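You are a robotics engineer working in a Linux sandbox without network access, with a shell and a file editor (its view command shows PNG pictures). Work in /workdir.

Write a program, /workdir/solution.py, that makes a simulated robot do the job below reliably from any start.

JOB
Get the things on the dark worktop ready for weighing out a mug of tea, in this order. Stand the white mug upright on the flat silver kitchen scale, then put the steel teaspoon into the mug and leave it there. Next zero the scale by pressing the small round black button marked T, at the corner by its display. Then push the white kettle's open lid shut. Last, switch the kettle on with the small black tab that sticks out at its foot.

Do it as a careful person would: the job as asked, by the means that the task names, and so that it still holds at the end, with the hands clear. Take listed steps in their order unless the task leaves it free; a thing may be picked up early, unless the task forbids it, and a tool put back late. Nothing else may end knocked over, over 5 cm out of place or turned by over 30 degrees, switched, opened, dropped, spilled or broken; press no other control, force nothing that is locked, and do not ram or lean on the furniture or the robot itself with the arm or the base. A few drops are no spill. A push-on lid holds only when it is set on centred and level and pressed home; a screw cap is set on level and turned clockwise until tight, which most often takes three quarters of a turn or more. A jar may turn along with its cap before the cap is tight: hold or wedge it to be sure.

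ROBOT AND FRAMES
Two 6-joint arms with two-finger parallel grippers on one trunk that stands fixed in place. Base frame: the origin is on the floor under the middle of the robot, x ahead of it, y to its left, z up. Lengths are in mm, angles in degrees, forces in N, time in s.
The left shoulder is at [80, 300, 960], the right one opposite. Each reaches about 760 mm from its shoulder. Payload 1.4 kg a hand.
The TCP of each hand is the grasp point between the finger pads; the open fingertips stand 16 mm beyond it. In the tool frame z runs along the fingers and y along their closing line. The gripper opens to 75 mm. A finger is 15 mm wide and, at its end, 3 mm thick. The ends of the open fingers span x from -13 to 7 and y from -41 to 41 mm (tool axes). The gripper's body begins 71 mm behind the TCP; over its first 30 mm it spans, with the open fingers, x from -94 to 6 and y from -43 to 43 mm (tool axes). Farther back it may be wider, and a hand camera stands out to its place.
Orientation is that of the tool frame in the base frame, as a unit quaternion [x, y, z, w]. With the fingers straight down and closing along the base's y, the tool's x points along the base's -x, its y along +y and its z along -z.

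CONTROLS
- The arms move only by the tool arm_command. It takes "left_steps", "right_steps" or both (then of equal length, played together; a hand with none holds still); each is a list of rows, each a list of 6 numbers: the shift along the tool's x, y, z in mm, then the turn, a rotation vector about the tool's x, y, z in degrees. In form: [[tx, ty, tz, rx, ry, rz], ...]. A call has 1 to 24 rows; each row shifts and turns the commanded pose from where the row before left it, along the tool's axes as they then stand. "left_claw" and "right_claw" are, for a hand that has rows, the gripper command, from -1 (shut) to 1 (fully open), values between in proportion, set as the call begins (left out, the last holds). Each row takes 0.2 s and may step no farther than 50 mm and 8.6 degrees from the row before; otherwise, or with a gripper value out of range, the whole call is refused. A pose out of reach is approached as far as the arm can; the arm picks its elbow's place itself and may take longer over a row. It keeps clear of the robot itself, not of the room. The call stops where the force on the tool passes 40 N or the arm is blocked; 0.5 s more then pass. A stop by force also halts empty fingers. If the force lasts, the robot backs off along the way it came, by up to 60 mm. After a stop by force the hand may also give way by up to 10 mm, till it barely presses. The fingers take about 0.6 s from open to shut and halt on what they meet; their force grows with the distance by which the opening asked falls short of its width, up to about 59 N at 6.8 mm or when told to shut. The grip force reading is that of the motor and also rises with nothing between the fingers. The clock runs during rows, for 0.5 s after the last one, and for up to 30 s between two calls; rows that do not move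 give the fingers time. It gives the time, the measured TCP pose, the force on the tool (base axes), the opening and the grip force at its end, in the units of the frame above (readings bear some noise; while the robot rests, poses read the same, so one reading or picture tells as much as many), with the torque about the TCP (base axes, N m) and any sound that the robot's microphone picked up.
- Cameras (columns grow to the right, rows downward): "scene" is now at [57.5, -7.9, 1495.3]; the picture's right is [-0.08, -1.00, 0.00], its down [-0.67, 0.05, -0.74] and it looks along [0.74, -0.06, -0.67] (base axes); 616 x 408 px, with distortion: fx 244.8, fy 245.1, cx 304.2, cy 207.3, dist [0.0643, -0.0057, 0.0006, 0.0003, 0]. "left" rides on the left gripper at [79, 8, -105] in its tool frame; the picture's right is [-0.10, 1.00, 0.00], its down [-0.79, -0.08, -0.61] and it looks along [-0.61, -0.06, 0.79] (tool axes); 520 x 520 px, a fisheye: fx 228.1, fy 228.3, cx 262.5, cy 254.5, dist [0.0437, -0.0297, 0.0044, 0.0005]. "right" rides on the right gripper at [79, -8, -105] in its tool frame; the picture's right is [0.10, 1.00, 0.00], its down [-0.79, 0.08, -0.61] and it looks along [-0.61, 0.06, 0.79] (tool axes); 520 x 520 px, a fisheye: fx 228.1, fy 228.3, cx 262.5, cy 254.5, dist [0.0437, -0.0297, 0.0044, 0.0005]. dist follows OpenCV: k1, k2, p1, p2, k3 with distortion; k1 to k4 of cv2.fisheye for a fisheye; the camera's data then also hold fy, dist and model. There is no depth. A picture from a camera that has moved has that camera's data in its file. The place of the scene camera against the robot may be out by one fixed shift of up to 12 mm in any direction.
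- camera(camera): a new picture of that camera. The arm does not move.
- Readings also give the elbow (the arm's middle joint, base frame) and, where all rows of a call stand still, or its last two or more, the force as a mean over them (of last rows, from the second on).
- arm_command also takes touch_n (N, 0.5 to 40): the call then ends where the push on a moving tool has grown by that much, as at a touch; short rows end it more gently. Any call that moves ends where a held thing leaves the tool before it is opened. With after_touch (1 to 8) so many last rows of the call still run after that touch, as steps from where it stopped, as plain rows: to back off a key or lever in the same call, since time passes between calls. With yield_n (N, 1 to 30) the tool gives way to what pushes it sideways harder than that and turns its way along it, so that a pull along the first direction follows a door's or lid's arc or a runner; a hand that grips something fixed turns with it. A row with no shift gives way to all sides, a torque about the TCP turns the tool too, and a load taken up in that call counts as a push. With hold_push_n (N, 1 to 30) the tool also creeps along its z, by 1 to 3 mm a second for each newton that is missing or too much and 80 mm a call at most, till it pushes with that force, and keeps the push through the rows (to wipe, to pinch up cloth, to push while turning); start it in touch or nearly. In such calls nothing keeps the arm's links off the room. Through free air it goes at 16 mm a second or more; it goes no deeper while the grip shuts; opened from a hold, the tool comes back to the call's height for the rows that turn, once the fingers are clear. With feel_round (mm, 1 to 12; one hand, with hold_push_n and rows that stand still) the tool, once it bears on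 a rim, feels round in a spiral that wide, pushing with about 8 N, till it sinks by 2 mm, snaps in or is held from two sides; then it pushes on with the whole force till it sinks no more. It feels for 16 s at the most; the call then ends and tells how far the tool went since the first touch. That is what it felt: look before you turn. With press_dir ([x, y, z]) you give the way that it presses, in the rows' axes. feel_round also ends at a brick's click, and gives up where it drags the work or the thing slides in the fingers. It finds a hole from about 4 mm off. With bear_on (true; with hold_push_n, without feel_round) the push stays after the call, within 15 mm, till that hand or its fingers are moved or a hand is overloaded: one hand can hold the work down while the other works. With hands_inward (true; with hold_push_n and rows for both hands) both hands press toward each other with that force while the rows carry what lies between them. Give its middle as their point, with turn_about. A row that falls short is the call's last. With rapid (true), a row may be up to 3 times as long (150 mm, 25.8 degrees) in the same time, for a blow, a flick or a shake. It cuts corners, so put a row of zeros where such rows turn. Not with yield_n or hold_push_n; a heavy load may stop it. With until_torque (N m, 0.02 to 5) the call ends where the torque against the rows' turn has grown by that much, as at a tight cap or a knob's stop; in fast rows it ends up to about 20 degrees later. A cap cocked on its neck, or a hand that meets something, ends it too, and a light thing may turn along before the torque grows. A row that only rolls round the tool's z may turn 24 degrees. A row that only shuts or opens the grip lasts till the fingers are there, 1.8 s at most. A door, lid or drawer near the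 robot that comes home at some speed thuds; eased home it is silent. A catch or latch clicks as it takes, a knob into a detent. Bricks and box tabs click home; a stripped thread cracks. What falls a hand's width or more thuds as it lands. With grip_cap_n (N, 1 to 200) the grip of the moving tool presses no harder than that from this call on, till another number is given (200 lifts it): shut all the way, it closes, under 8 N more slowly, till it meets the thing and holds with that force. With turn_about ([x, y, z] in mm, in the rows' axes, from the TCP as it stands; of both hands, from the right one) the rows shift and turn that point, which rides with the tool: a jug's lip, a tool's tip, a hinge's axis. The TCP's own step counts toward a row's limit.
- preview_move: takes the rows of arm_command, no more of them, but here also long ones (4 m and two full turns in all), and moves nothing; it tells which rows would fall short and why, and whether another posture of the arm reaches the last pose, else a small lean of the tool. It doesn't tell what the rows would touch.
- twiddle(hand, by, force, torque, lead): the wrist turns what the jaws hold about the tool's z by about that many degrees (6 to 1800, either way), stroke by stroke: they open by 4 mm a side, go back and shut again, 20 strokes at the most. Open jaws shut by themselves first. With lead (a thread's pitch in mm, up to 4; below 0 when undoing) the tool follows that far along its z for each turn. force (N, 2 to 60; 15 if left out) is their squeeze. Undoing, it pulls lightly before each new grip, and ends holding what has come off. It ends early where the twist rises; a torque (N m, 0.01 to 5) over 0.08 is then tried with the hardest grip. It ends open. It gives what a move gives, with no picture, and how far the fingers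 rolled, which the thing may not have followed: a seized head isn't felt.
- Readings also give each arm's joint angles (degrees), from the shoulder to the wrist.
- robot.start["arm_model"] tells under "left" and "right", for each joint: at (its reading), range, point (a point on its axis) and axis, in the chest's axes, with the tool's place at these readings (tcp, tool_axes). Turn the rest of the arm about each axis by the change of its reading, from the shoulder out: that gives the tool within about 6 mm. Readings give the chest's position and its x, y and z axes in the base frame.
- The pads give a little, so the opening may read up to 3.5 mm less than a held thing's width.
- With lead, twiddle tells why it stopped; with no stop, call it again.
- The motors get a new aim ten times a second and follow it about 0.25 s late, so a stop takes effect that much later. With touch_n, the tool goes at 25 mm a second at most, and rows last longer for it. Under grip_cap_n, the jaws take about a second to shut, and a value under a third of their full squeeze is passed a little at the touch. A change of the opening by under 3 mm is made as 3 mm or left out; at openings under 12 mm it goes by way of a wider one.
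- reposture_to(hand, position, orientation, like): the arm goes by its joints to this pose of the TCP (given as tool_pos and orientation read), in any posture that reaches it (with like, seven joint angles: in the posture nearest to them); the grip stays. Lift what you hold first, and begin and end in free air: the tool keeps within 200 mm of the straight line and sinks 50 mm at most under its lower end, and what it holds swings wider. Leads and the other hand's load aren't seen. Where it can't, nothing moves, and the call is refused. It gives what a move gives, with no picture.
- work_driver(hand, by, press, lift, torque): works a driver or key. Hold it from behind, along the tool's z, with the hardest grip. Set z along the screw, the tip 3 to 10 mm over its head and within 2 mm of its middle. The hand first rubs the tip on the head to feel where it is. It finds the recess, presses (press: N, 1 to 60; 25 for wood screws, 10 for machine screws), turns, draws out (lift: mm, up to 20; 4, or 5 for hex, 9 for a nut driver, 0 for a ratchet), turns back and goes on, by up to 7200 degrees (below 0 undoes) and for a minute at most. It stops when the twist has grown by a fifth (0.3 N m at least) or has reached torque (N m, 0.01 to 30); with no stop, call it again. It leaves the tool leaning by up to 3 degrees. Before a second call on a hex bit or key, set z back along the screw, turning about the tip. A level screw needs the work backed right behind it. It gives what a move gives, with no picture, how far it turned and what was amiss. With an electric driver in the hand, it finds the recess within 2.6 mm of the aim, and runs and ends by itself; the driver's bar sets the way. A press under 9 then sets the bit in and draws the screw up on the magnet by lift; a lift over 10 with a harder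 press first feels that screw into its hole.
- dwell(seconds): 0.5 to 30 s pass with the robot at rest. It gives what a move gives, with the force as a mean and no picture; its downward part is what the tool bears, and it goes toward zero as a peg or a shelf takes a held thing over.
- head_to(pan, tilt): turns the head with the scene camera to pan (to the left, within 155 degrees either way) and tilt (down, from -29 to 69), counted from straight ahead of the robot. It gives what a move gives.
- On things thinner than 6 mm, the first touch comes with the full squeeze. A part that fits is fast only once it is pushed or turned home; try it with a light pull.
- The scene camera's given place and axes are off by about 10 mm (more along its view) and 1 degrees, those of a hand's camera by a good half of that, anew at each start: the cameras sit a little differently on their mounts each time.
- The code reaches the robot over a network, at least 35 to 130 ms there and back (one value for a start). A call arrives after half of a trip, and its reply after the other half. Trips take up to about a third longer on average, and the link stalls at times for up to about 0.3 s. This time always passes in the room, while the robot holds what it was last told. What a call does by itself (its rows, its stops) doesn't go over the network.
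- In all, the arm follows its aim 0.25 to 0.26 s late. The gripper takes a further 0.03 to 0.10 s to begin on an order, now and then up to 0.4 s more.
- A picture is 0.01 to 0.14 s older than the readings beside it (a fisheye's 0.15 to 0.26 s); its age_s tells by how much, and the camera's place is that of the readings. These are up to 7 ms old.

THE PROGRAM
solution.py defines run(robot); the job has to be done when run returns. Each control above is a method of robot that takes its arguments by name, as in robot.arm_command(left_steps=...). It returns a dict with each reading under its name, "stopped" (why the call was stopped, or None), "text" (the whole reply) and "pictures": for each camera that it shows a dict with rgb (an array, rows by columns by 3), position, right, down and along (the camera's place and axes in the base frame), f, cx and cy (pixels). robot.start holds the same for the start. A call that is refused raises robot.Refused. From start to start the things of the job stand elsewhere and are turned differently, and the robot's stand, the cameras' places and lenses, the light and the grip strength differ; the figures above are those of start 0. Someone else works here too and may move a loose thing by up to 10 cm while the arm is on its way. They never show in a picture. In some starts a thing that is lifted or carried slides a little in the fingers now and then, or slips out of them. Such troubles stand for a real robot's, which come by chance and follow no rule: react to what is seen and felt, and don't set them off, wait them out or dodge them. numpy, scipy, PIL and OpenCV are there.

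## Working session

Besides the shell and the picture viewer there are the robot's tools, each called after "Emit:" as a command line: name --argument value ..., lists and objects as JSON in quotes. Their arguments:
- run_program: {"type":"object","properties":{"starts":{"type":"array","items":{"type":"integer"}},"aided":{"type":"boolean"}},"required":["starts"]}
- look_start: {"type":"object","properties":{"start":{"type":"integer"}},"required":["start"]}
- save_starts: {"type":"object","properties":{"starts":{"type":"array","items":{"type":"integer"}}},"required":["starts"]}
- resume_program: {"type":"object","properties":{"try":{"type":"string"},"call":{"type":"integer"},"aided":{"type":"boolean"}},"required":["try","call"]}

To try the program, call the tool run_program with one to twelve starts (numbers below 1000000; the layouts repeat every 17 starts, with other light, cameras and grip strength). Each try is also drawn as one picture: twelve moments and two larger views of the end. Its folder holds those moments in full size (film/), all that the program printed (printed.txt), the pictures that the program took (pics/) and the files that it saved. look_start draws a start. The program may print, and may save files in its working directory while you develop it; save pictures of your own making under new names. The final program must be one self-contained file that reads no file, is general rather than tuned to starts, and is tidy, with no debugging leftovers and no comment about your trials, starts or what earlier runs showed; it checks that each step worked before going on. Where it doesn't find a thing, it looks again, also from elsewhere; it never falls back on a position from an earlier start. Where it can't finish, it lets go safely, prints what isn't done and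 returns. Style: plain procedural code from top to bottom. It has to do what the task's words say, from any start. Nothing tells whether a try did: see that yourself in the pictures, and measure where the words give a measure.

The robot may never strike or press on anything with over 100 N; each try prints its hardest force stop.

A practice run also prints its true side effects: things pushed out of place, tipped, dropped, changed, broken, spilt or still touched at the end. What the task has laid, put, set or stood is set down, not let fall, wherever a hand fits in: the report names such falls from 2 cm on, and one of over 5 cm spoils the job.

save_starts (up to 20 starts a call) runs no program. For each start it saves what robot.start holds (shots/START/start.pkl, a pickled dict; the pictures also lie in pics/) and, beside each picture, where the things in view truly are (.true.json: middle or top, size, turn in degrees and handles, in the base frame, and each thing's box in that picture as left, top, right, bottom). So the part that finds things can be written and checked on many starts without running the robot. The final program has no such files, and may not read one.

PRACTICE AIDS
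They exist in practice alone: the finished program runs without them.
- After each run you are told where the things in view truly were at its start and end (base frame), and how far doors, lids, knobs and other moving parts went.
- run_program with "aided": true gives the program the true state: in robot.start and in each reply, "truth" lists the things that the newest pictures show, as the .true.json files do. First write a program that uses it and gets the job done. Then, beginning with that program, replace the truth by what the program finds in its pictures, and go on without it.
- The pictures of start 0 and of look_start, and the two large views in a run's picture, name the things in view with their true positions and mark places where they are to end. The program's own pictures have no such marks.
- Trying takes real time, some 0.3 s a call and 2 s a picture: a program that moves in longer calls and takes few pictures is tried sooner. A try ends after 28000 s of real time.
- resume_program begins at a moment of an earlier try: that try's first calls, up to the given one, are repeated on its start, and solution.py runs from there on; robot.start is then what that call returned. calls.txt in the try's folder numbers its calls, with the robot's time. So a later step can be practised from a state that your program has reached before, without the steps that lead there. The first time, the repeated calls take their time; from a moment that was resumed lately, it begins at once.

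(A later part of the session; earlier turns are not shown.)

```bash
cd /workdir; cat dev/p5.py; cat dev/debug.py; cat dev/load.py
```

```text
# ---------------------------------------------------------------- planning a transfer

BACK_OFF, LIFT = 70.0, 38.0
OPENINGS = {"mug": 46.0, "spoon": 32.0}


def outline(thing):
    """Points on a thing, in its own frame."""
    if thing == "spoon":
        middle, half = spoon_shape()
        return np.vstack([(middle + half)[::5], (middle - half)[::5]])
    ring = MUG_RADIUS * heading(np.arange(0, 360, 30.0))
    return np.vstack([ring, ring + MUG_HEIGHT * UP, [[62, 0, 26], [77, 0, 50]]])


def mug_grips():
    """Pinches of the mug's wall, away from its handle: the tool's pose in the mug's frame, twice, and a cost."""
    angle, side, tilt = combinations(np.arange(60, 301, 15), (90, -90), (35, 45, 55))
    end = 11 * np.cos(np.radians(tilt))
    depth = (36 - end) / np.tan(np.radians(tilt))
    tip = ((MUG_RADIUS - MUG_WALL / 2) * heading(angle) + (18 - end)[:, None] * heading(angle + side)
           + (MUG_HEIGHT - depth)[:, None] * UP)
    grips = shift(tip) @ pointing(angle + side, tilt) @ shift(-FINGERTIP)
    return grips, grips, np.maximum(1.5 - np.abs(wrap(angle)) / 70, 0) + np.maximum(tilt - 45, 0) / 25


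def spoon_grips():
    """Pinches of the spoon's handle: the tool's pose in the spoon's frame before and after they line it up, and a cost."""
    yaw, tilt, lean, askew = combinations((0, 180), (-12, 0, 12, 24, 35, 45), (0, 12, -12, 24, -24), (0, 20, -20, 40, -40))
    held = turn(X, lean) @ pointing(yaw, tilt) @ shift([-2, 0, -11])
    held = shift(-UP * apply(held, hand_points(6)[:4])[..., 2].min(1, keepdims=True)) @ held
    return shift(-25 * X) @ turn(UP, askew) @ held, shift(-25 * X) @ held, (lean / 20) ** 2 + (askew / 25) ** 2


def mug_goals(job):
    """Poses of the mug on the pan, each with a pose to come to it from, and a cost."""
    off, direction, yaw = combinations((0, 9, 18), np.arange(0, 360, 60), np.arange(0, 360, 15))
    goals = job.scale @ shift(PAN + off[:, None] * heading(direction)) @ turn(UP, yaw)
    by_button = np.maximum(1 - np.abs(wrap(yaw - bearing(BUTTON - PAN))) / 70, 0)
    return goals, shift((LIFT - SCALE_HEIGHT) * UP) @ goals, (off / 18) ** 2 + by_button


def spoon_goals(job):
    """Poses of the spoon, bowl down and just off the mug's floor, each with one over the rim, and a cost."""
    lean, direction, spin = combinations((4, 12, 20, 28), np.arange(0, 360, 30), np.arange(0, 360, 15))
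    upright = turn(UP, direction) @ turn(Y, lean) @ turn(UP, spin) @ turn(Y, 90) @ shift(-SPOON_TIP)
    low = (MUG_FLOOR + 13) * UP - 32 * np.tan(np.radians(lean))[:, None] * heading(direction)
    return shift(origin(job.mug) + low) @ upright, shift(origin(job.mug) + (MUG_HEIGHT + 20) * UP) @ upright, (lean / 18) ** 2


def work_cost(job, hand, thing, tools, above):
    """The cost of gripping or letting go at these poses, and of coming and going."""
    costs = strain(job, hand, tools)
    possible = np.isfinite(costs)
    costs[possible] += (strain(job, hand, above[possible]) + strain(job, hand, tools[possible] @ shift(-BACK_OFF * UP))) / 2
    points = hand_points(OPENINGS[thing])
    costs = crowding(job, costs, tools, points[4:], 7, (thing,))
    return crowding(job, costs, tools, points[:4], 5, (thing, "top"))


def table_cost(job, hand, thing, tools):
    return work_cost(job, hand, thing, tools, shift(LIFT * UP) @ tools)


def way_cost(job, thing, start, ends):
    """The cost of carrying a thing low and straight to each of these poses."""
    change = gap(start, ends) * [1, 1, 0, 1, 1, 1]
    costs = np.zeros(len(ends))
    for share in np.linspace(0.15, 1, 8) if thing == "mug" else ():
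        poses = nudge(shift(LIFT * UP) @ start, share * change)
        costs = np.maximum(costs, crowding(job, np.zeros(len(ends)), poses, outline(thing), 4, (thing, "top", "scale", "spoon")))
    return costs + np.linalg.norm(change[:, :2], axis=1) / 1000


def plan_transfer(job, thing):
    """The next move of a thing: to its goal if one arm can take it there, or else to a spot from which one can."""
    start = getattr(job, thing)
    grips, held, grip_cost = mug_grips() if thing == "mug" else spoon_grips()
    goals, entries, goal_cost = mug_goals(job) if thing == "mug" else spoon_goals(job)
    kinds, kind = np.unique(held, axis=0, return_inverse=True)
    kind = kind.ravel()
    take = {hand: grip_cost + table_cost(job, hand, thing, start @ grips) for hand in SIDE}
    finish = {hand: (goal_cost + work_cost(job, hand, thing, goals @ kinds[:, None], entries @ kinds[:, None]))[kind]
              for hand in SIDE}
    options = []
    for hand in SIDE:
        costs = take[hand][:, None] + finish[hand] + way_cost(job, thing, start, goals)
        g, n = np.unravel_index(costs.argmin(), costs.shape)
        options.append((costs.min(), hand, g, goals[n], entries[n], True))
    if min(option[0] for option in options) > 2.5:
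        x, y, yaw = combinations(np.arange(390, 660, 25), np.arange(-250, 251, 25), np.arange(0, 360, 20))
        spots = shift(np.column_stack([x, y, 0 * x + job.top])) @ turn(UP, yaw)
        spot_cost = np.where(inland(job, apply(spots, outline(thing))).min(1) > 20, 2.5, np.inf)
        spot_cost = crowding(job, spot_cost, spots, outline(thing), 14, (thing, "top"))
        spots, spot_cost = spots[np.isfinite(spot_cost)], spot_cost[np.isfinite(spot_cost)]
        onward = np.full(len(spots), np.inf)
        for hand in SIDE:
            rest = grip_cost + finish[hand].min(1)
            for g in np.argsort(rest)[:60]:
                onward = np.minimum(onward, rest[g] + table_cost(job, hand, thing, spots @ grips[g]))
        spot_cost = spot_cost + onward + way_cost(job, thing, start, spots)
        for hand in SIDE:
            for g in np.argsort(take[hand])[:40]:
                costs = take[hand][g] + spot_cost + table_cost(job, hand, thing, spots @ held[g])
                if np.isfinite(costs).any():
                    options.append((costs.min(), hand, g, spots[costs.argmin()], shift(LIFT * UP) @ spots[costs.argmin()], False))
    cost, hand, g, goal, entry, final = options[cheapest([option[0] for option in options], "move the " + thing)[0]]
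    return SimpleNamespace(hand=hand, grip=grips[g], held=held[g], goal=goal, entry=entry, final=final, cost=cost)


# ---------------------------------------------------------------- the steps

def map_the_worktop(job):
    for forward, height, sideways in ((470, 180, 0), (440, 200, 40), (480, 170, -40)):
        job.keys, job.kettle, job.mug, job.scale, job.spoon = [], None, None, None, None
        views = survey(job, forward, height, sideways)
        job.mount = {hand: camera_mount([view for view in views if view["hand"] == hand]) for hand in SIDE}
        if not (build_map(job, views) and build_map(job, views)):
            continue
        feet = grid(WORKTOP[0], WORKTOP[1], 7.0, job.top).reshape(-1, 3)
        job.kettle = find_kettle(views, feet)
        job.scale = find_scale(views, *WORKTOP, job.top + SCALE_HEIGHT)
        if job.kettle is not None and job.scale is not None:
            job.mug = find_mug(job, views, feet)
            job.spoon = find_spoon(job, views[1:], *WORKTOP)
            return
    raise Stuck("the kettle and the scale were not both found")


def find_again(job, thing, views, low, high):
    if thing == "spoon":
        return find_spoon(job, views, low, high)
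    return find_mug(job, views, grid(low, high, 6.0, job.top).reshape(-1, 3))


def search(job, thing, hand=None, near=None):
    """Looks for a thing round where it last was, from more and more sides, and then all over the worktop."""
    if near is not None:
        hand, views = hand or nearer_hand(near), []
        for aside in (0, 40, -40):
            views.append(look_at(job, hand, near + 50 * UP * (thing == "mug"), aside))
            found = find_again(job, thing, views, near[:2] - 140, near[:2] + 140) if thing == "spoon" or len(views) == 3 else None
            if found is not None:
                return found
    for forward, height, sideways in ((490, 175, 50), (460, 200, -30)):
        found = find_again(job, thing, survey(job, forward, height, sideways)[1:], *WORKTOP)
        if found is not None:
            return found
    raise Stuck("the %s was not found" % thing)


def seen_in_place(job, thing, view):
    """The thing's pose by a close view, or None if it is no longer there."""
    if thing == "spoon":
        return job.spoon if fit_spoon([view], job.spoon)[0] > 0.7 else None
    score, foot = find_round([view], around(origin(job.mug), 120, 5.0), MUG_SHAPE, 1)
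    return frame(foot, job.mug[:3, :3]) if score > 0.3 and np.linalg.norm(foot - origin(job.mug)) < 15 else None


def holding(job, hand):
    return 1.5 < opening(job, hand) < 16


def lower(job, hand, goal, force):
    """Goes to a pose slowly and keeps on till the hand is there or meets something; returns how far above it is."""
    for _ in range(4):
        before = origin(true_pose(job, hand))
        move(job, hand, goal, SLOW, touch_n=force)
        now = origin(true_pose(job, hand))
        if now[2] - goal[2, 3] < 1.5 or before[2] - now[2] < 0.7:
            break
    return now[2] - goal[2, 3]


def back_off(job, hand):
    move(job, hand, true_pose(job, hand) @ shift(-BACK_OFF * UP))


def grasp(job, thing, plan):
    """Grips the thing and lifts it a little, or leaves it and returns False."""
    hand, tool = plan.hand, getattr(job, thing) @ plan.grip
    set_fingers(job, hand, OPENINGS[thing])
    settle(job, hand, tool @ shift(-BACK_OFF * UP))
    if thing == "spoon":
        move(job, hand, shift(12 * UP) @ tool)
        settle(job, hand, shift(12 * UP) @ tool)
    if lower(job, hand, shift(-2 * UP) @ tool, 8) < 10:
        set_fingers(job, hand, 0)
        if holding(job, hand):
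            move(job, hand, shift(LIFT * UP) @ tool, SLOW)
            settle(job, hand, shift(LIFT * UP) @ tool, 3)
            if holding(job, hand):
                return True
    set_fingers(job, hand, OPENINGS[thing])
    back_off(job, hand)
    return False


def deliver(job, thing, plan):
    """Carries the held thing to the plan's goal and lets go; returns False if it was lost on the way."""
    hand, entry, goal = plan.hand, plan.entry @ plan.held, plan.goal @ plan.held
    if thing == "mug":
        move(job, hand, entry)
    else:
        travel(job, hand, entry, apply(invert(plan.held), outline(thing)), (thing,))
    look(job, hand)
    settle(job, hand, entry)
    kept = holding(job, hand)
    if kept:
        lower(job, hand, goal if thing == "spoon" and plan.final else shift(-3 * UP) @ goal, 6)
        kept = holding(job, hand)
    look(job, hand)
    for width in (14, OPENINGS[thing]):
        set_fingers(job, hand, width)
    back_off(job, hand)
    return kept


def transfer(job, thing):
    """Moves a thing to its goal, in as many hops and attempts as it takes."""
    doubted = False
    for _ in range(10):
        if getattr(job, thing) is None:
            setattr(job, thing, search(job, thing))
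        plan = plan_transfer(job, thing)
        if thing == "spoon":
            job.spoon = search(job, thing, plan.hand, origin(job.spoon))
            plan = plan_transfer(job, thing)
        start = getattr(job, thing)
        reach(job, plan.hand, start @ plan.grip @ shift(-BACK_OFF * UP))
        seen = seen_in_place(job, thing, look(job, plan.hand))
        if seen is None and not (doubted and thing == "spoon"):
            doubted = True
            if thing == "mug":
                job.mug = search(job, thing, plan.hand, origin(start))
            continue
        setattr(job, thing, start if seen is None else seen)
        done = grasp(job, thing, plan) and deliver(job, thing, plan)
        set_fingers(job, plan.hand, FULL_OPENING)
        if not done:
            setattr(job, thing, search(job, thing, plan.hand, origin(start)))
            continue
        setattr(job, thing, plan.goal)
        if plan.final:
            return plan.hand
    raise Stuck("the %s could not be moved" % thing)


def press_pose(job, point, yaws, tilts, ignore):
    """The hand and pose that best put the shut fingertips on a point."""
    yaw, tilt = combinations(yaws, tilts)
    poses = shift(point) @ pointing(yaw, tilt) @ shift(-FINGERTIP)
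    wish = np.abs(wrap(yaw - yaws[0])) / 90 + np.abs(tilt - tilts[0]) / 20
    costs = [crowding(job, wish + strain(job, hand, poses) + strain(job, hand, shift(35 * UP) @ poses), poses,
                      hand_points(0)[4:], 8, ignore) for hand in SIDE]
    h, n = cheapest(costs, "reach it")
    return list(SIDE)[h], poses[n]


def tap(job, hand, depth, force):
    """Presses straight down, by depth at the most, and lets go again in the same call."""
    down = -true_pose(job, hand)[2, :3]
    count = min(int(np.ceil(depth / 2)), 20)
    rows = [[*(down * depth / count).tolist(), 0, 0, 0]] * count + STILL + [[*(-10 * down).tolist(), 0, 0, 0]] * 3
    command(job, hand, rows, touch_n=force, after_touch=4)


def zero_scale(job):
    button = apply(job.scale, BUTTON)
    hand, tool = press_pose(job, button, bearing(button - shoulder(nearer_hand(button))) + np.array([0, 15, -15, 30, -30, 50, -50]), (25, 35, 45), ())
    look_at(job, hand, apply(job.scale, DISPLAY), far=170)
    reach(job, hand, shift(35 * UP) @ tool)
    score, seen = find_button([look(job, hand)], button, 12)
    tool = shift(seen - button) @ tool
    set_fingers(job, hand, 0)
    move(job, hand, shift(10 * UP) @ tool)
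    settle(job, hand, shift(10 * UP) @ tool, 1.5)
    look(job, hand)
    tap(job, hand, 22, 6)
    set_fingers(job, hand, FULL_OPENING)
    look(job, hand)
    look_at(job, hand, apply(job.scale, DISPLAY), far=170)


def shut_lid(job):
    side = np.sign(apply(invert(job.kettle), shoulder("right"))[1])
    angles = np.r_[105, np.linspace(85, 0, 18)]
    tips = apply(job.kettle @ shift([62, 0, 215]) @ turn(Y, angles), np.array([-68, 32 * side, 14]))
    yaw, tilt = combinations(bearing(tips[9] - shoulder("right")) + np.array([0, 10, -10]), np.arange(80, 116, 5))
    paths = shift(tips)[None] @ (pointing(yaw, tilt) @ shift(-FINGERTIP))[:, None]
    costs = strain(job, "right", paths).mean(1) + (tilt - 80) / 20
    path = paths[cheapest(costs, "reach the lid")]
    hand = "right"
    look_at(job, hand, origin(job.kettle) + 230 * UP, far=300, slope=25)
    set_fingers(job, hand, 0)
    reach(job, hand, path[0] @ shift(-80 * UP))
    look(job, hand)
    move(job, hand, path[0])
    settle(job, hand, path[0], 3)
    look(job, hand)
    follow(job, hand, np.concatenate([true_pose(job, hand)[None], path[1:10]]), SLOW, touch_n=15)
    look(job, hand)
    follow(job, hand, np.concatenate([true_pose(job, hand)[None], path[10:]]), SLOW, touch_n=15)
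    look(job, hand)
    tap(job, hand, 25, 10)
    look(job, hand)
    move(job, hand, true_pose(job, hand) @ shift(-100 * UP))
    job.lid_shut = True
    set_fingers(job, hand, FULL_OPENING)
    look_at(job, hand, origin(job.kettle) + 230 * UP, far=300, slope=25)


def switch_on(job):
    tab = apply(job.kettle, 114 * heading(-60) + 42 * UP)
    hand, tool = press_pose(job, tab, bearing(origin(job.kettle) - tab) + np.array([0, 15, -15, 30, -30, 45, -45]), (40, 45, 50, 55), ())
    look_at(job, hand, tab, -40, far=170, slope=45)
    look_at(job, hand, tab, 0, far=170, slope=45)
    reach(job, hand, shift(35 * UP) @ tool @ shift(-20 * UP))
    look(job, hand)
    set_fingers(job, hand, 0)
    move(job, hand, shift(12 * UP) @ tool)
    settle(job, hand, shift(12 * UP) @ tool, 1.5)
    look(job, hand)
    tap(job, hand, 32, 8)
    look(job, hand)
    back_off(job, hand)
    set_fingers(job, hand, FULL_OPENING)
    look_at(job, hand, tab, 0, far=170, slope=45)
    look_at(job, hand, tab, -40, far=170, slope=45)


def run(robot):
    job = begin(robot)
    try:
        map_the_worktop(job)
        hand = transfer(job, "mug")
        look_at(job, hand, origin(job.mug) + 50 * UP)
        hand = transfer(job, "spoon")
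        job.spoon_in = True
        look_at(job, hand, origin(job.mug) + 80 * UP)
        zero_scale(job)
        shut_lid(job)
        switch_on(job)
    except Stuck as reason:
        print("Not done:", reason)
    for hand in SIDE:
        park(job, hand)


# ======== development logging (not part of the final program)
import pickle as _pk, time as _tm, traceback as _tb, functools as _ft
_LOG, _VIEWS, _STACK, _JOB = [], [], [], []
def _n(v, d=0):
    return " ".join(("%." + str(d) + "f") % x for x in np.ravel(v))
def _p(pose):
    return "None" if pose is None else "[%s yaw %.0f]" % (_n(origin(pose)), bearing(pose[:3, 0]))
def _say(s):
    _LOG.append("  " * len(_STACK) + s)
def _wrap(name, before=None, after=None):
    f = globals()[name]
    def g(*a, **k):
        _say(name + " " + (before(*a, **k) if before else ""))
        _STACK.append(name); t = _tm.process_time()
        try:
            r = f(*a, **k)
        finally:
            _STACK.pop()
        if after: _say("= " + after(r, *a, **k) + " (%.1fs)" % (_tm.process_time() - t))
        return r
    globals()[name] = g
_CALLS = [0]
def _count(robot):
    class R:
        Refused, start = robot.Refused, robot.start
        def __getattr__(self, n):
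            def f(**k):
                _CALLS[0] += 1
                return getattr(robot, n)(**k)
            return f
    return R()
_command, _look, _run, _begin, _follow = command, look, run, begin, follow
def command(job, hand, rows, width=None, **o):
    r = _command(job, hand, rows, width, **o); q = job.reply
    extra = [l for l in q["text"].splitlines() if ":" not in l or l.split(":")[0] not in q]
    _say("#%d t%.0f %s %s %s tip[%s] F[%s] w%.1f g%.0f %s %s" % (_CALLS[0], q["t"], hand[0], "" if width is None else "W%d" % width, o.get("touch_n", ""), _n(apply(true_pose(job, hand), FINGERTIP) - job.top * UP, 1),
         _n(q[hand + "_contact_force"]), opening(job, hand), q[hand + "_grasp_force"], q["stopped"] or "", (" ".join(extra) + " " + str(q.get("sound", "")))[:200]))
    return r
def follow(job, hand, path, speed, **o):
    r = _follow(job, hand, path, speed, **o)
    _LOG[-1] += " miss[%s]" % _n(gap(path[-1], true_pose(job, hand)))
    return r
def look(job, hand):
    v = _look(job, hand); v["tag"] = "/".join(_STACK); v["call"] = _CALLS[0]
    if hand: v["width"] = opening(job, hand)
    v["state"] = {k: getattr(job, k, None) for k in ("mug", "spoon", "scale", "kettle")}
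    _VIEWS.append(v); _say("#%d LOOK %d %s drift[%s]" % (_CALLS[0], len(_VIEWS) - 1, hand, _n(job.drift[hand], 1) if hand else ""))
    return v
def begin(robot):
    _JOB.append(_begin(_count(robot))); return _JOB[0]
_wrap("map_the_worktop", after=lambda r, j: "top %.1f kettle %s scale %s mug %s spoon %s" % (j.top, _p(j.kettle), _p(j.scale), _p(j.mug), _p(j.spoon)))
_wrap("plan_transfer", lambda j, t: t + _p(getattr(j, t)), lambda r, j, t: "%s final=%s cost %.1f goal %s J[%s] -> J[%s]" % (r.hand, r.final, r.cost, _p(r.goal), _n(joints_of(r.hand, getattr(j, t) @ r.grip)), _n(joints_of(r.hand, r.goal @ r.held))))
_wrap("search", lambda j, t, *a: t, lambda r, *a: _p(r))
_wrap("seen_in_place", None, lambda r, *a: _p(r))
for _f in ("grasp", "deliver", "lower"): _wrap(_f, None, lambda r, *a: str(r))
for _f in ("transfer", "zero_scale", "shut_lid", "switch_on", "tap", "travel", "settle", "look_at", "back_off"): _wrap(_f)
def run(robot):
    try:
        _run(robot)
    except Exception:
        print(_tb.format_exc()[-700:])
    job = _JOB[0]
    keep = ("rgb", "hand", "place", "given", "joints", "mount", "f", "fy", "cx", "cy", "dist", "model", "tag", "width", "position", "right", "down", "along", "call", "state")
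    job.robot = job.keys = job.reply = None
    _pk.dump((job, [{k: v[k] for k in keep if k in v} for v in _VIEWS], None), open("data.pkl", "wb"))
    open("log.txt", "w").write("\n".join(_LOG) + "\n")
import pickle,glob,time,warnings,sys
for f in sorted(glob.glob('dev/p[1-9].py')): exec(open(f).read())
np.set_printoptions(precision=1,suppress=True,linewidth=220)
def revive(v):
    n=new_view(v,v['hand'],v['given']@invert(v['mount']) if v['hand'] else None,v.get('width',75)); n.update(v); return n
def load(run):
    job,V,T=pickle.load(open(f'{run}/data.pkl','rb'))
    return job,[revive(v) for v in V],T
RUNS=sorted(glob.glob('runs/00[78]_*'),key=lambda r:int(r.split('start')[1]))
def tile(ims,cols,name='v/a.png'):
    ims=list(ims)
    while len(ims)%cols: ims.append(ims[0]*0)
    cv2.imwrite(name,np.vstack([np.hstack(ims[i:i+cols]) for i in range(0,len(ims),cols)]))
def show(v,pts=None,txt=''):
    rgb=np.float32(v['rgb']); im=rgb if pts is None else pixels(rgb,project(v,pts))
    im=(np.clip(im/np.percentile(rgb,98),0,1)**.7*255).astype(np.uint8)[::-1,::-1,::-1].copy()
    cv2.putText(im,txt,(2,12),0,.45,(0,255,255)); return im
```

Emit:
run_program --starts '[53,51]'

```text
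start 53: the program ran to its end; ended at 230 s after 125 calls; force stops 0; side effects: none; picture: runs/009_start53/film.png
truly, at the start (base frame, mm): mug middle [513.0, -378.0, 957.0], turned 23.0 degrees; kitchen scale pan top [587.0, 42.0, 928.0], turned 180.0 degrees; teaspoon middle [553.0, -229.0, 917.0], turned 98.0 degrees; tea mug top [497.0, -385.0, 917.0], turned 23.0 degrees; kitchen scale tare button middle [532.0, 146.0, 929.0], slid to -0.0 (shut 0.0, open 2.0); kettle lid middle [713.0, -305.0, 1182.0], turned to 82.0 degrees (shut 0.0, open 82.0); kettle switch middle [615.0, -307.0, 948.0], turned to 0.0 degrees (shut 0.0, open 14.0); kitchen scale middle [587.0, 60.0, 919.0], turned 180.0 degrees
truly, at the end (base frame, mm): mug middle [581.0, 35.0, 975.0], turned 30.0 degrees; kitchen scale pan top [588.0, 42.0, 928.0], turned -180.0 degrees; teaspoon middle [559.0, 47.0, 997.0], turned -58.0 degrees; tea mug top [565.0, 26.0, 935.0], turned 30.0 degrees; kitchen scale tare button middle [533.0, 146.0, 929.0], slid to -0.0 (shut 0.0, open 2.0); kettle lid middle [713.0, -305.0, 1182.0], turned to 82.0 degrees (shut 0.0, open 82.0); kettle switch middle [615.0, -307.0, 948.0], turned to 0.0 degrees (shut 0.0, open 14.0); dial middle [700.0, -480.0, 958.0], turned to 0.0 degrees (shut 0.0, open 355.0); kitchen timer middle [700.0, -480.0, 927.0], turned -90.0 degrees
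truly, parts that move: kitchen scale tare button slides from 0 (shut) to 2 (open) mm: -0 at the start, -0 to 0.4 on the way, -0 at the end; kettle lid turns from 0 (shut) to 82 (open) degrees: 82 at the start, 82 to 82 on the way, 82 at the end; kettle switch turns from 0 (shut) to 14 (open) degrees: 0 at the start, 0 to 0 on the way, 0 at the end; dial turns from 0 (shut) to 355 (open) degrees: 0 at the start, 0 to 0 on the way, 0 at the end; top sink counter drawer slides from 0 (shut) to 475 (open) mm: 0 at the start, 0 to 0 on the way, 0 at the end; second sink counter drawer slides from 0 (shut) to 475 (open) mm: 0 at the start, 0 to 0 on the way, 0 at the end; third sink counter drawer slides from 0 (shut) to 475 (open) mm: 0 at the start, 0 to 0 on the way, 0 at the end
Not done: neither arm can look there

start 51: the program ran to its end; ended at 389 s after 219 calls; force stops 0; side effects: none; picture: runs/009_start51/film.png
truly, at the start (base frame, mm): mug middle [614.0, -355.0, 957.0], turned 142.0 degrees; kitchen scale pan top [637.0, 192.0, 928.0], turned 180.0 degrees; teaspoon middle [599.0, -126.0, 917.0], turned -134.0 degrees; tea mug top [628.0, -366.0, 917.0], turned 142.0 degrees; kitchen scale tare button middle [582.0, 296.0, 929.0], slid to -0.0 (shut 0.0, open 2.0); kettle lid middle [763.0, -155.0, 1182.0], turned to 82.0 degrees (shut 0.0, open 82.0); kettle switch middle [665.0, -157.0, 948.0], turned to 0.0 degrees (shut 0.0, open 14.0); kitchen scale middle [637.0, 210.0, 919.0], turned 180.0 degrees
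truly, at the end (base frame, mm): mug middle [525.0, -85.0, 957.0], turned -125.0 degrees; kitchen scale pan top [637.0, 192.0, 928.0], turned 180.0 degrees; teaspoon middle [599.0, -126.0, 917.0], turned -134.0 degrees; tea mug top [535.0, -70.0, 917.0], turned -125.0 degrees; kitchen scale tare button middle [582.0, 296.0, 929.0], slid to -0.0 (shut 0.0, open 2.0); kettle lid middle [763.0, -155.0, 1182.0], turned to 82.0 degrees (shut 0.0, open 82.0); kettle switch middle [665.0, -157.0, 948.0], turned to 0.0 degrees (shut 0.0, open 14.0); kitchen scale middle [637.0, 210.0, 919.0], turned 180.0 degrees
truly, parts that move: kitchen scale tare button slides from 0 (shut) to 2 (open) mm: -0 at the start, -0 to -0 on the way, -0 at the end; kettle lid turns from 0 (shut) to 82 (open) degrees: 82 at the start, 82 to 82 on the way, 82 at the end; kettle switch turns from 0 (shut) to 14 (open) degrees: 0 at the start, 0 to 0 on the way, 0 at the end; top sink counter drawer slides from 0 (shut) to 475 (open) mm: 0 at the start, 0 to 0 on the way, 0 at the end; dial turns from 0 (shut) to 355 (open) degrees: 0 at the start, 0 to 0 on the way, 0 at the end; second sink counter drawer slides from 0 (shut) to 475 (open) mm: 0 at the start, 0 to 0 on the way, 0 at the end
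Not done: the mug could not be moved
```

```bash
cd /workdir; cat runs/009_start53/log.txt | cut -c1-190
```

```text
#1 t2 l   tip[267.2 300.4 54.6] F[-0 -0 -2] w74.9 g0    miss[-1 -0 -4 0 1 -0]
#2 t4 r   tip[197.2 -603.2 54.3] F[1 1 -2] w74.9 g0    miss[0 1 -5 1 1 -0]
map_the_worktop 
  travel 
    #4 t8 l   tip[300.5 477.9 131.8] F[-0 -2 -3] w74.9 g0    miss[-1 -3 -1 -1 0 -0]
  travel 
    #5 t10 r   tip[298.7 -482.5 135.5] F[-1 -0 -1] w74.9 g0    miss[-3 -1 3 -1 0 0]
  #7 LOOK 0 None drift[]
  travel 
    #8 t14 l   tip[471.1 333.2 171.0] F[-9 -1 -8] w74.9 g0    miss[-1 3 8 1 -1 -0]
  #10 LOOK 1 left drift[0.0 0.0 0.0 0.0 0.0 0.0]
  travel 
    #11 t18 l   tip[472.1 180.5 162.6] F[-5 2 -4] w74.9 g0    miss[1 1 0 0 0 0]
  #13 LOOK 2 left drift[0.0 0.0 0.0 0.0 0.0 0.0]
  travel 
    #14 t22 l   tip[474.1 28.1 163.7] F[2 -1 2] w74.9 g0    miss[1 0 1 -0 0 0]
  #16 LOOK 3 left drift[0.0 0.0 0.0 0.0 0.0 0.0]
  travel 
    #17 t28 l   tip[304.0 480.4 130.3] F[0 -1 -1] w74.9 g0    miss[2 -0 -2 -0 0 -0]
  travel 
    #18 t30 r   tip[470.8 -429.7 167.4] F[2 -2 2] w74.9 g0    miss[-1 1 5 0 -1 -0]
  #20 LOOK 4 right drift[0.0 0.0 0.0 0.0 0.0 0.0]
  travel 
    #21 t34 r   tip[474.1 -260.5 157.2] F[4 1 3] w74.9 g0    miss[3 -1 -5 0 1 0]
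  #23 LOOK 5 right drift[0.0 0.0 0.0 0.0 0.0 0.0]
  travel 
    #24 t37 r   tip[469.1 -88.7 166.9] F[-5 -4 -4] w74.9 g0    miss[-3 0 4 0 -0 -0]
  #26 LOOK 6 right drift[0.0 0.0 0.0 0.0 0.0 0.0]
  travel 
    #27 t43 r   tip[305.2 -480.3 132.3] F[4 -1 2] w74.9 g0    miss[3 1 -0 -0 0 -0]
= top 908.6 kettle [728 -246 909 yaw -92] scale [598 67 927 yaw -179] mug [514 -384 909 yaw 24] spoon [568 -225 909 yaw 98] (13.1s)
transfer 
  plan_transfer mug[514 -384 909 yaw 24]
  = right final=True cost 2.1 goal [590 33 927 yaw 31] J[-20 11 99 33 44 -43] -> J[33 44 51 31 10 -7] (0.2s)
  travel 
    #28 t59 r   tip[449.6 -383.9 114.5] F[-4 2 -1] w74.9 g0    miss[-5 -0 0 0 0 -0]
  #30 LOOK 7 right drift[-1.2 -4.3 -1.3 0.0 0.4 -0.2]
  seen_in_place 
  = [512 -386 909 yaw 24] (0.1s)
  grasp 
    #31 t62 r W46  tip[450.8 -388.9 114.5] F[-0 0 1] w46.1 g0   
    settle 
      #32 t64 r   tip[452.0 -386.2 114.2] F[-2 1 0] w46.1 g0    miss[-0 -0 -0 -0 0 -0]
    lower 
      #33 t68 r  8 tip[498.5 -346.7 74.5] F[-5 2 -1] w46.1 g0    miss[1 3 2 0 -1 1]
      #34 t70 r  8 tip[496.3 -348.5 70.7] F[-3 1 -1] w46.1 g0    miss[-1 1 -1 0 0 0]
    = -1.4752472353717394 (0.0s)
    #35 t71 r W0  tip[497.2 -349.1 71.4] F[-0 -0 1] w10.6 g59   
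    #36 t74 r   tip[489.3 -348.3 94.4] F[-3 2 -4] w10.6 g59    miss[-7 1 -17 1 4 -1]
    settle 
      #37 t76 r   tip[495.1 -350.9 100.7] F[2 -2 -2] w10.6 g59    miss[-0 -2 -8 -0 1 -0]
      #38 t78 r   tip[495.2 -349.5 107.7] F[1 1 -3] w10.6 g59    miss[-2 0 -2 -0 0 0]
      #39 t79 r   tip[498.2 -349.1 113.0] F[2 -1 -3] w10.6 g59    miss[1 0 2 -0 -0 0]
  = True (0.1s)
  deliver 
    #40 t84 r   tip[525.8 -142.9 114.8] F[-4 -2 -5] w10.6 g59   
    #41 t88 r   tip[564.4 61.6 115.7] F[-6 -4 -6] w10.6 g59    miss[-7 -5 4 -3 -1 1]
    #43 LOOK 8 right drift[-2.1 0.7 -4.6 -0.3 0.5 -0.1]
    settle 
      #44 t91 r   tip[567.1 70.5 112.9] F[1 1 -2] w10.6 g59    miss[-3 4 1 -1 -0 0]
      #45 t93 r   tip[570.2 67.7 110.2] F[-2 -0 -3] w10.6 g59    miss[-0 -0 -2 -0 0 -0]
      #46 t94 r   tip[571.7 68.0 107.9] F[-1 -1 -2] w10.6 g59    miss[1 1 -4 -0 0 -0]
      #47 t96 r   tip[571.5 67.7 109.4] F[-4 -2 -6] w10.6 g59    miss[0 0 -2 0 0 0]
      #48 t97 r   tip[572.3 67.1 109.3] F[2 2 -2] w10.6 g59    miss[1 -0 -2 0 0 0]
    lower 
      #49 t98 r  6 tip[563.3 62.7 92.1] F[-4 -3 -4] w10.6 g59 stopped in row 3 (right hand): the force on the tool changed by as much as was asked; the commanded pose now lies on the row's l
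      #50 t100 r  6 tip[562.9 63.3 89.7] F[-3 -2 -2] w10.6 g59 stopped in row 3 (right hand): the force on the tool changed by as much as was asked; the commanded pose now lies on the row's 
    = 1.0254183742777059 (0.0s)
    #52 LOOK 9 right drift[-2.1 1.8 -4.1 -0.4 0.3 0.0]
    #53 t103 r W14  tip[562.9 63.9 90.5] F[-4 -2 -2] w14.4 g0   
    #54 t104 r W46  tip[563.0 63.9 94.1] F[2 1 1] w45.4 g0   
    back_off 
      #55 t107 r   tip[527.4 27.7 132.1] F[5 3 1] w45.4 g0    miss[2 4 -6 -0 0 -0]
  = True (0.7s)
  #56 t109 r W75  tip[526.4 27.9 131.9] F[5 3 2] w74.9 g0   
look_at 
  travel 
    #57 t111 r   tip[564.9 17.7 208.5] F[5 1 2] w74.9 g0    miss[3 -5 -0 -0 0 0]
  #59 LOOK 10 right drift[-0.9 1.5 -2.5 -0.1 0.4 -0.2]
transfer 
  plan_transfer spoon[568 -225 909 yaw 98]
  = right final=True cost 1.9 goal [599 36 1016 yaw -150] J[-3 41 66 60 10 100] -> J[34 30 81 -5 -7 2] (0.3s)
  search spoon
    look_at 
      travel 
        #60 t115 r   tip[590.6 -213.5 149.2] F[6 1 3] w74.9 g0    miss[2 2 7 1 -1 0]
      #62 LOOK 11 right drift[-0.7 3.1 -1.6 -0.2 0.2 0.3]
  = [569 -225 909 yaw 99] (1.1s)
  plan_transfer spoon[569 -225 909 yaw 99]
  = right final=True cost 1.8 goal [599 36 1016 yaw -150] J[-3 41 65 60 10 98] -> J[34 30 81 -5 -7 2] (0.3s)
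  travel 
    #63 t121 r   tip[502.4 -235.2 145.6] F[2 0 3] w74.9 g0   
    #64 t125 r   tip[553.5 -263.5 75.6] F[-6 -0 -1] w74.9 g0    miss[-4 -8 5 0 -0 -1]
  #66 LOOK 12 right drift[0.8 -0.9 -1.7 -0.6 0.4 0.0]
  seen_in_place 
  = [569 -225 909 yaw 99] (0.0s)
  grasp 
    #67 t128 r W32  tip[555.6 -263.6 74.3] F[-3 -1 -2] w32.6 g0   
    settle 
      #68 t130 r   tip[558.2 -258.4 74.0] F[-3 0 -0] w32.6 g0    miss[1 -1 3 -0 -0 0]
      #69 t131 r   tip[559.1 -256.2 72.1] F[-1 0 1] w32.6 g0    miss[1 -0 1 -0 -0 -0]
      #70 t133 r   tip[557.8 -255.8 69.1] F[2 -1 2] w32.6 g0    miss[-0 -0 -2 -0 0 0]
    #71 t135 r   tip[575.1 -242.1 18.9] F[0 -0 2] w32.6 g0    miss[0 2 3 0 -0 0]
    settle 
      #72 t137 r   tip[574.7 -243.0 13.6] F[-1 1 1] w32.6 g0    miss[0 1 -3 0 0 -0]
      #73 t138 r   tip[574.6 -242.9 13.6] F[-3 1 -0] w32.6 g0    miss[-0 1 -2 0 0 -0]
      #74 t140 r   tip[574.0 -243.8 13.5] F[-4 1 -1] w32.6 g0    miss[-1 -0 -2 0 0 -0]
      #75 t142 r   tip[574.3 -244.1 15.1] F[-5 0 -1] w32.6 g0    miss[-0 -0 0 -0 0 0]
    lower 
      #76 t143 r  8 tip[576.6 -245.0 10.8] F[-1 1 -2] w32.6 g0 stopped in row 6 (right hand): the force on the tool changed by as much as was asked; the commanded pose now lies on the row's 
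      #77 t145 r  8 tip[573.8 -243.3 10.9] F[0 -1 0] w32.6 g0 stopped in row 4 (right hand): the force on the tool changed by as much as was asked; the commanded pose now lies on the row's l
    = 9.468885914077191 (0.0s)
    #78 t146 r W0  tip[574.2 -243.3 11.2] F[-4 0 -0] w1.6 g59   
    #79 t149 r   tip[573.5 -244.2 39.4] F[-2 -0 -2] w1.6 g59    miss[-1 -0 -2 0 0 0]
    settle 
  = True (0.1s)
  deliver 
    travel 
      #80 t154 r   tip[528.7 -204.3 92.9] F[4 -1 0] w1.6 g59   
      #81 t158 r   tip[548.2 -130.7 133.6] F[3 0 0] w1.6 g59   
      #82 t162 r   tip[556.2 -50.7 192.9] F[-0 -0 -3] w1.6 g59   
      #83 t167 r   tip[594.5 36.2 224.0] F[-6 -4 -4] w1.6 g58    miss[-4 -2 2 0 0 -0]
    #85 LOOK 13 right drift[0.0 0.0 0.0 0.0 0.0 0.0]
    settle 
      #86 t170 r   tip[597.2 37.7 224.7] F[-5 -2 -2] w1.6 g59    miss[-0 0 2 0 -0 -0]
      #87 t171 r   tip[598.3 38.0 223.9] F[-4 -1 -2] w1.6 g59    miss[0 0 2 -0 -0 0]
      #88 t173 r   tip[599.7 38.5 220.1] F[-5 -2 -3] w1.6 g59    miss[1 1 -2 -0 -0 0]
      #89 t174 r   tip[599.5 38.7 220.1] F[-1 0 -1] w1.6 g59    miss[1 1 -1 -0 0 0]
      #90 t176 r   tip[599.5 38.5 220.1] F[1 1 -0] w1.6 g58    miss[1 0 -1 -0 0 0]
    lower 
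      #91 t177 r  6 tip[599.4 38.1 217.9] F[2 2 1] w1.6 g59 stopped in row 2 (right hand): the force on the tool changed by as much as was asked; the commanded pose now lies on the row's lin
      #92 t178 r  6 tip[599.4 38.3 212.4] F[3 2 1] w1.6 g58 stopped in row 3 (right hand): the force on the tool changed by as much as was asked; the commanded pose now lies on the row's lin
      #93 t179 r  6 tip[599.8 38.8 208.1] F[4 2 2] w1.6 g59 stopped in row 3 (right hand): the force on the tool changed by as much as was asked; the commanded pose now lies on the row's lin
      #94 t180 r  6 tip[600.5 39.0 203.9] F[5 4 2] w1.6 g60 stopped in row 2 (right hand): the force on the tool changed by as much as was asked; the commanded pose now lies on the row's lin
    = 77.4126174621797 (0.0s)
    #96 LOOK 14 right drift[0.0 0.0 0.0 0.0 0.0 0.0]
    #97 t183 r W14  tip[599.7 39.1 197.7] F[6 3 2] w13.4 g0   
    #98 t185 r W32  tip[599.9 39.1 198.1] F[4 3 1] w31.7 g0   
    back_off 
      #99 t187 r   tip[541.5 7.3 222.8] F[3 3 2] w31.7 g0    miss[1 -2 5 1 -1 0]
  = True (0.6s)
  #100 t189 r W75  tip[540.2 6.7 221.3] F[4 1 1] w74.9 g0   
look_at 
  travel 
    #101 t191 r   tip[542.9 14.5 214.7] F[-4 -3 -3] w74.9 g0    miss[-4 1 7 1 -1 -0]
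  #103 LOOK 15 right drift[-2.3 0.5 -2.4 0.3 0.2 0.5]
zero_scale 
  look_at 
    travel 
      #104 t197 r   tip[307.3 -484.7 137.8] F[2 -1 1] w74.9 g0    miss[6 -4 5 -1 -0 -1]
    travel 
      #105 t201 l   tip[527.0 166.2 134.1] F[-2 0 -0] w74.9 g0    miss[-3 2 1 -0 -0 -0]
    #107 LOOK 16 left drift[-0.5 -0.2 -1.3 0.1 0.1 -0.1]
  travel 
    #108 t205 l   tip[544.9 149.6 58.8] F[2 -0 1] w74.9 g0    miss[3 -2 3 0 -0 0]
  #110 LOOK 17 left drift[0.4 -1.6 -1.2 -0.1 0.1 0.1]
  #111 t208 l W0  tip[546.7 148.5 57.2] F[0 -0 0] w0.0 g40   
  #112 t210 l   tip[540.1 151.4 22.2] F[6 -2 1] w0.0 g40    miss[-1 -1 -9 0 1 0]
  settle 
    #113 t211 l   tip[542.2 154.1 29.0] F[6 -1 1] w0.0 g41    miss[0 2 -0 0 -0 0]
    #114 t213 l   tip[541.8 153.3 29.1] F[3 -0 -0] w0.0 g40    miss[-0 0 -2 0 0 -0]
    #115 t214 l   tip[541.6 152.6 29.8] F[-1 -0 -1] w0.0 g40    miss[-0 -0 -1 -0 0 -0]
  #117 LOOK 18 left drift[0.3 -1.2 -2.0 -0.1 0.1 -0.1]
  tap 
    #118 t218 l  6 tip[541.2 153.2 55.2] F[-2 1 -1] w0.0 g40  a touch in row 3; it went on from row 12 
  #119 t221 l W75  tip[541.5 153.8 55.3] F[0 -0 -1] w74.9 g0   
  #121 LOOK 19 left drift[0.2 -1.6 -1.5 -0.1 0.2 0.0]
  look_at 
    travel 
      #122 t224 l   tip[530.0 166.1 133.8] F[5 -1 2] w74.9 g0    miss[-0 2 1 0 0 -0]
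    #124 LOOK 20 left drift[-0.3 -0.3 -1.8 0.1 0.2 0.1]
shut_lid 
  look_at 
travel 
  #125 t230 l   tip[303.4 480.9 132.7] F[2 1 3] w74.9 g0    miss[1 0 0 -0 -1 0]
```

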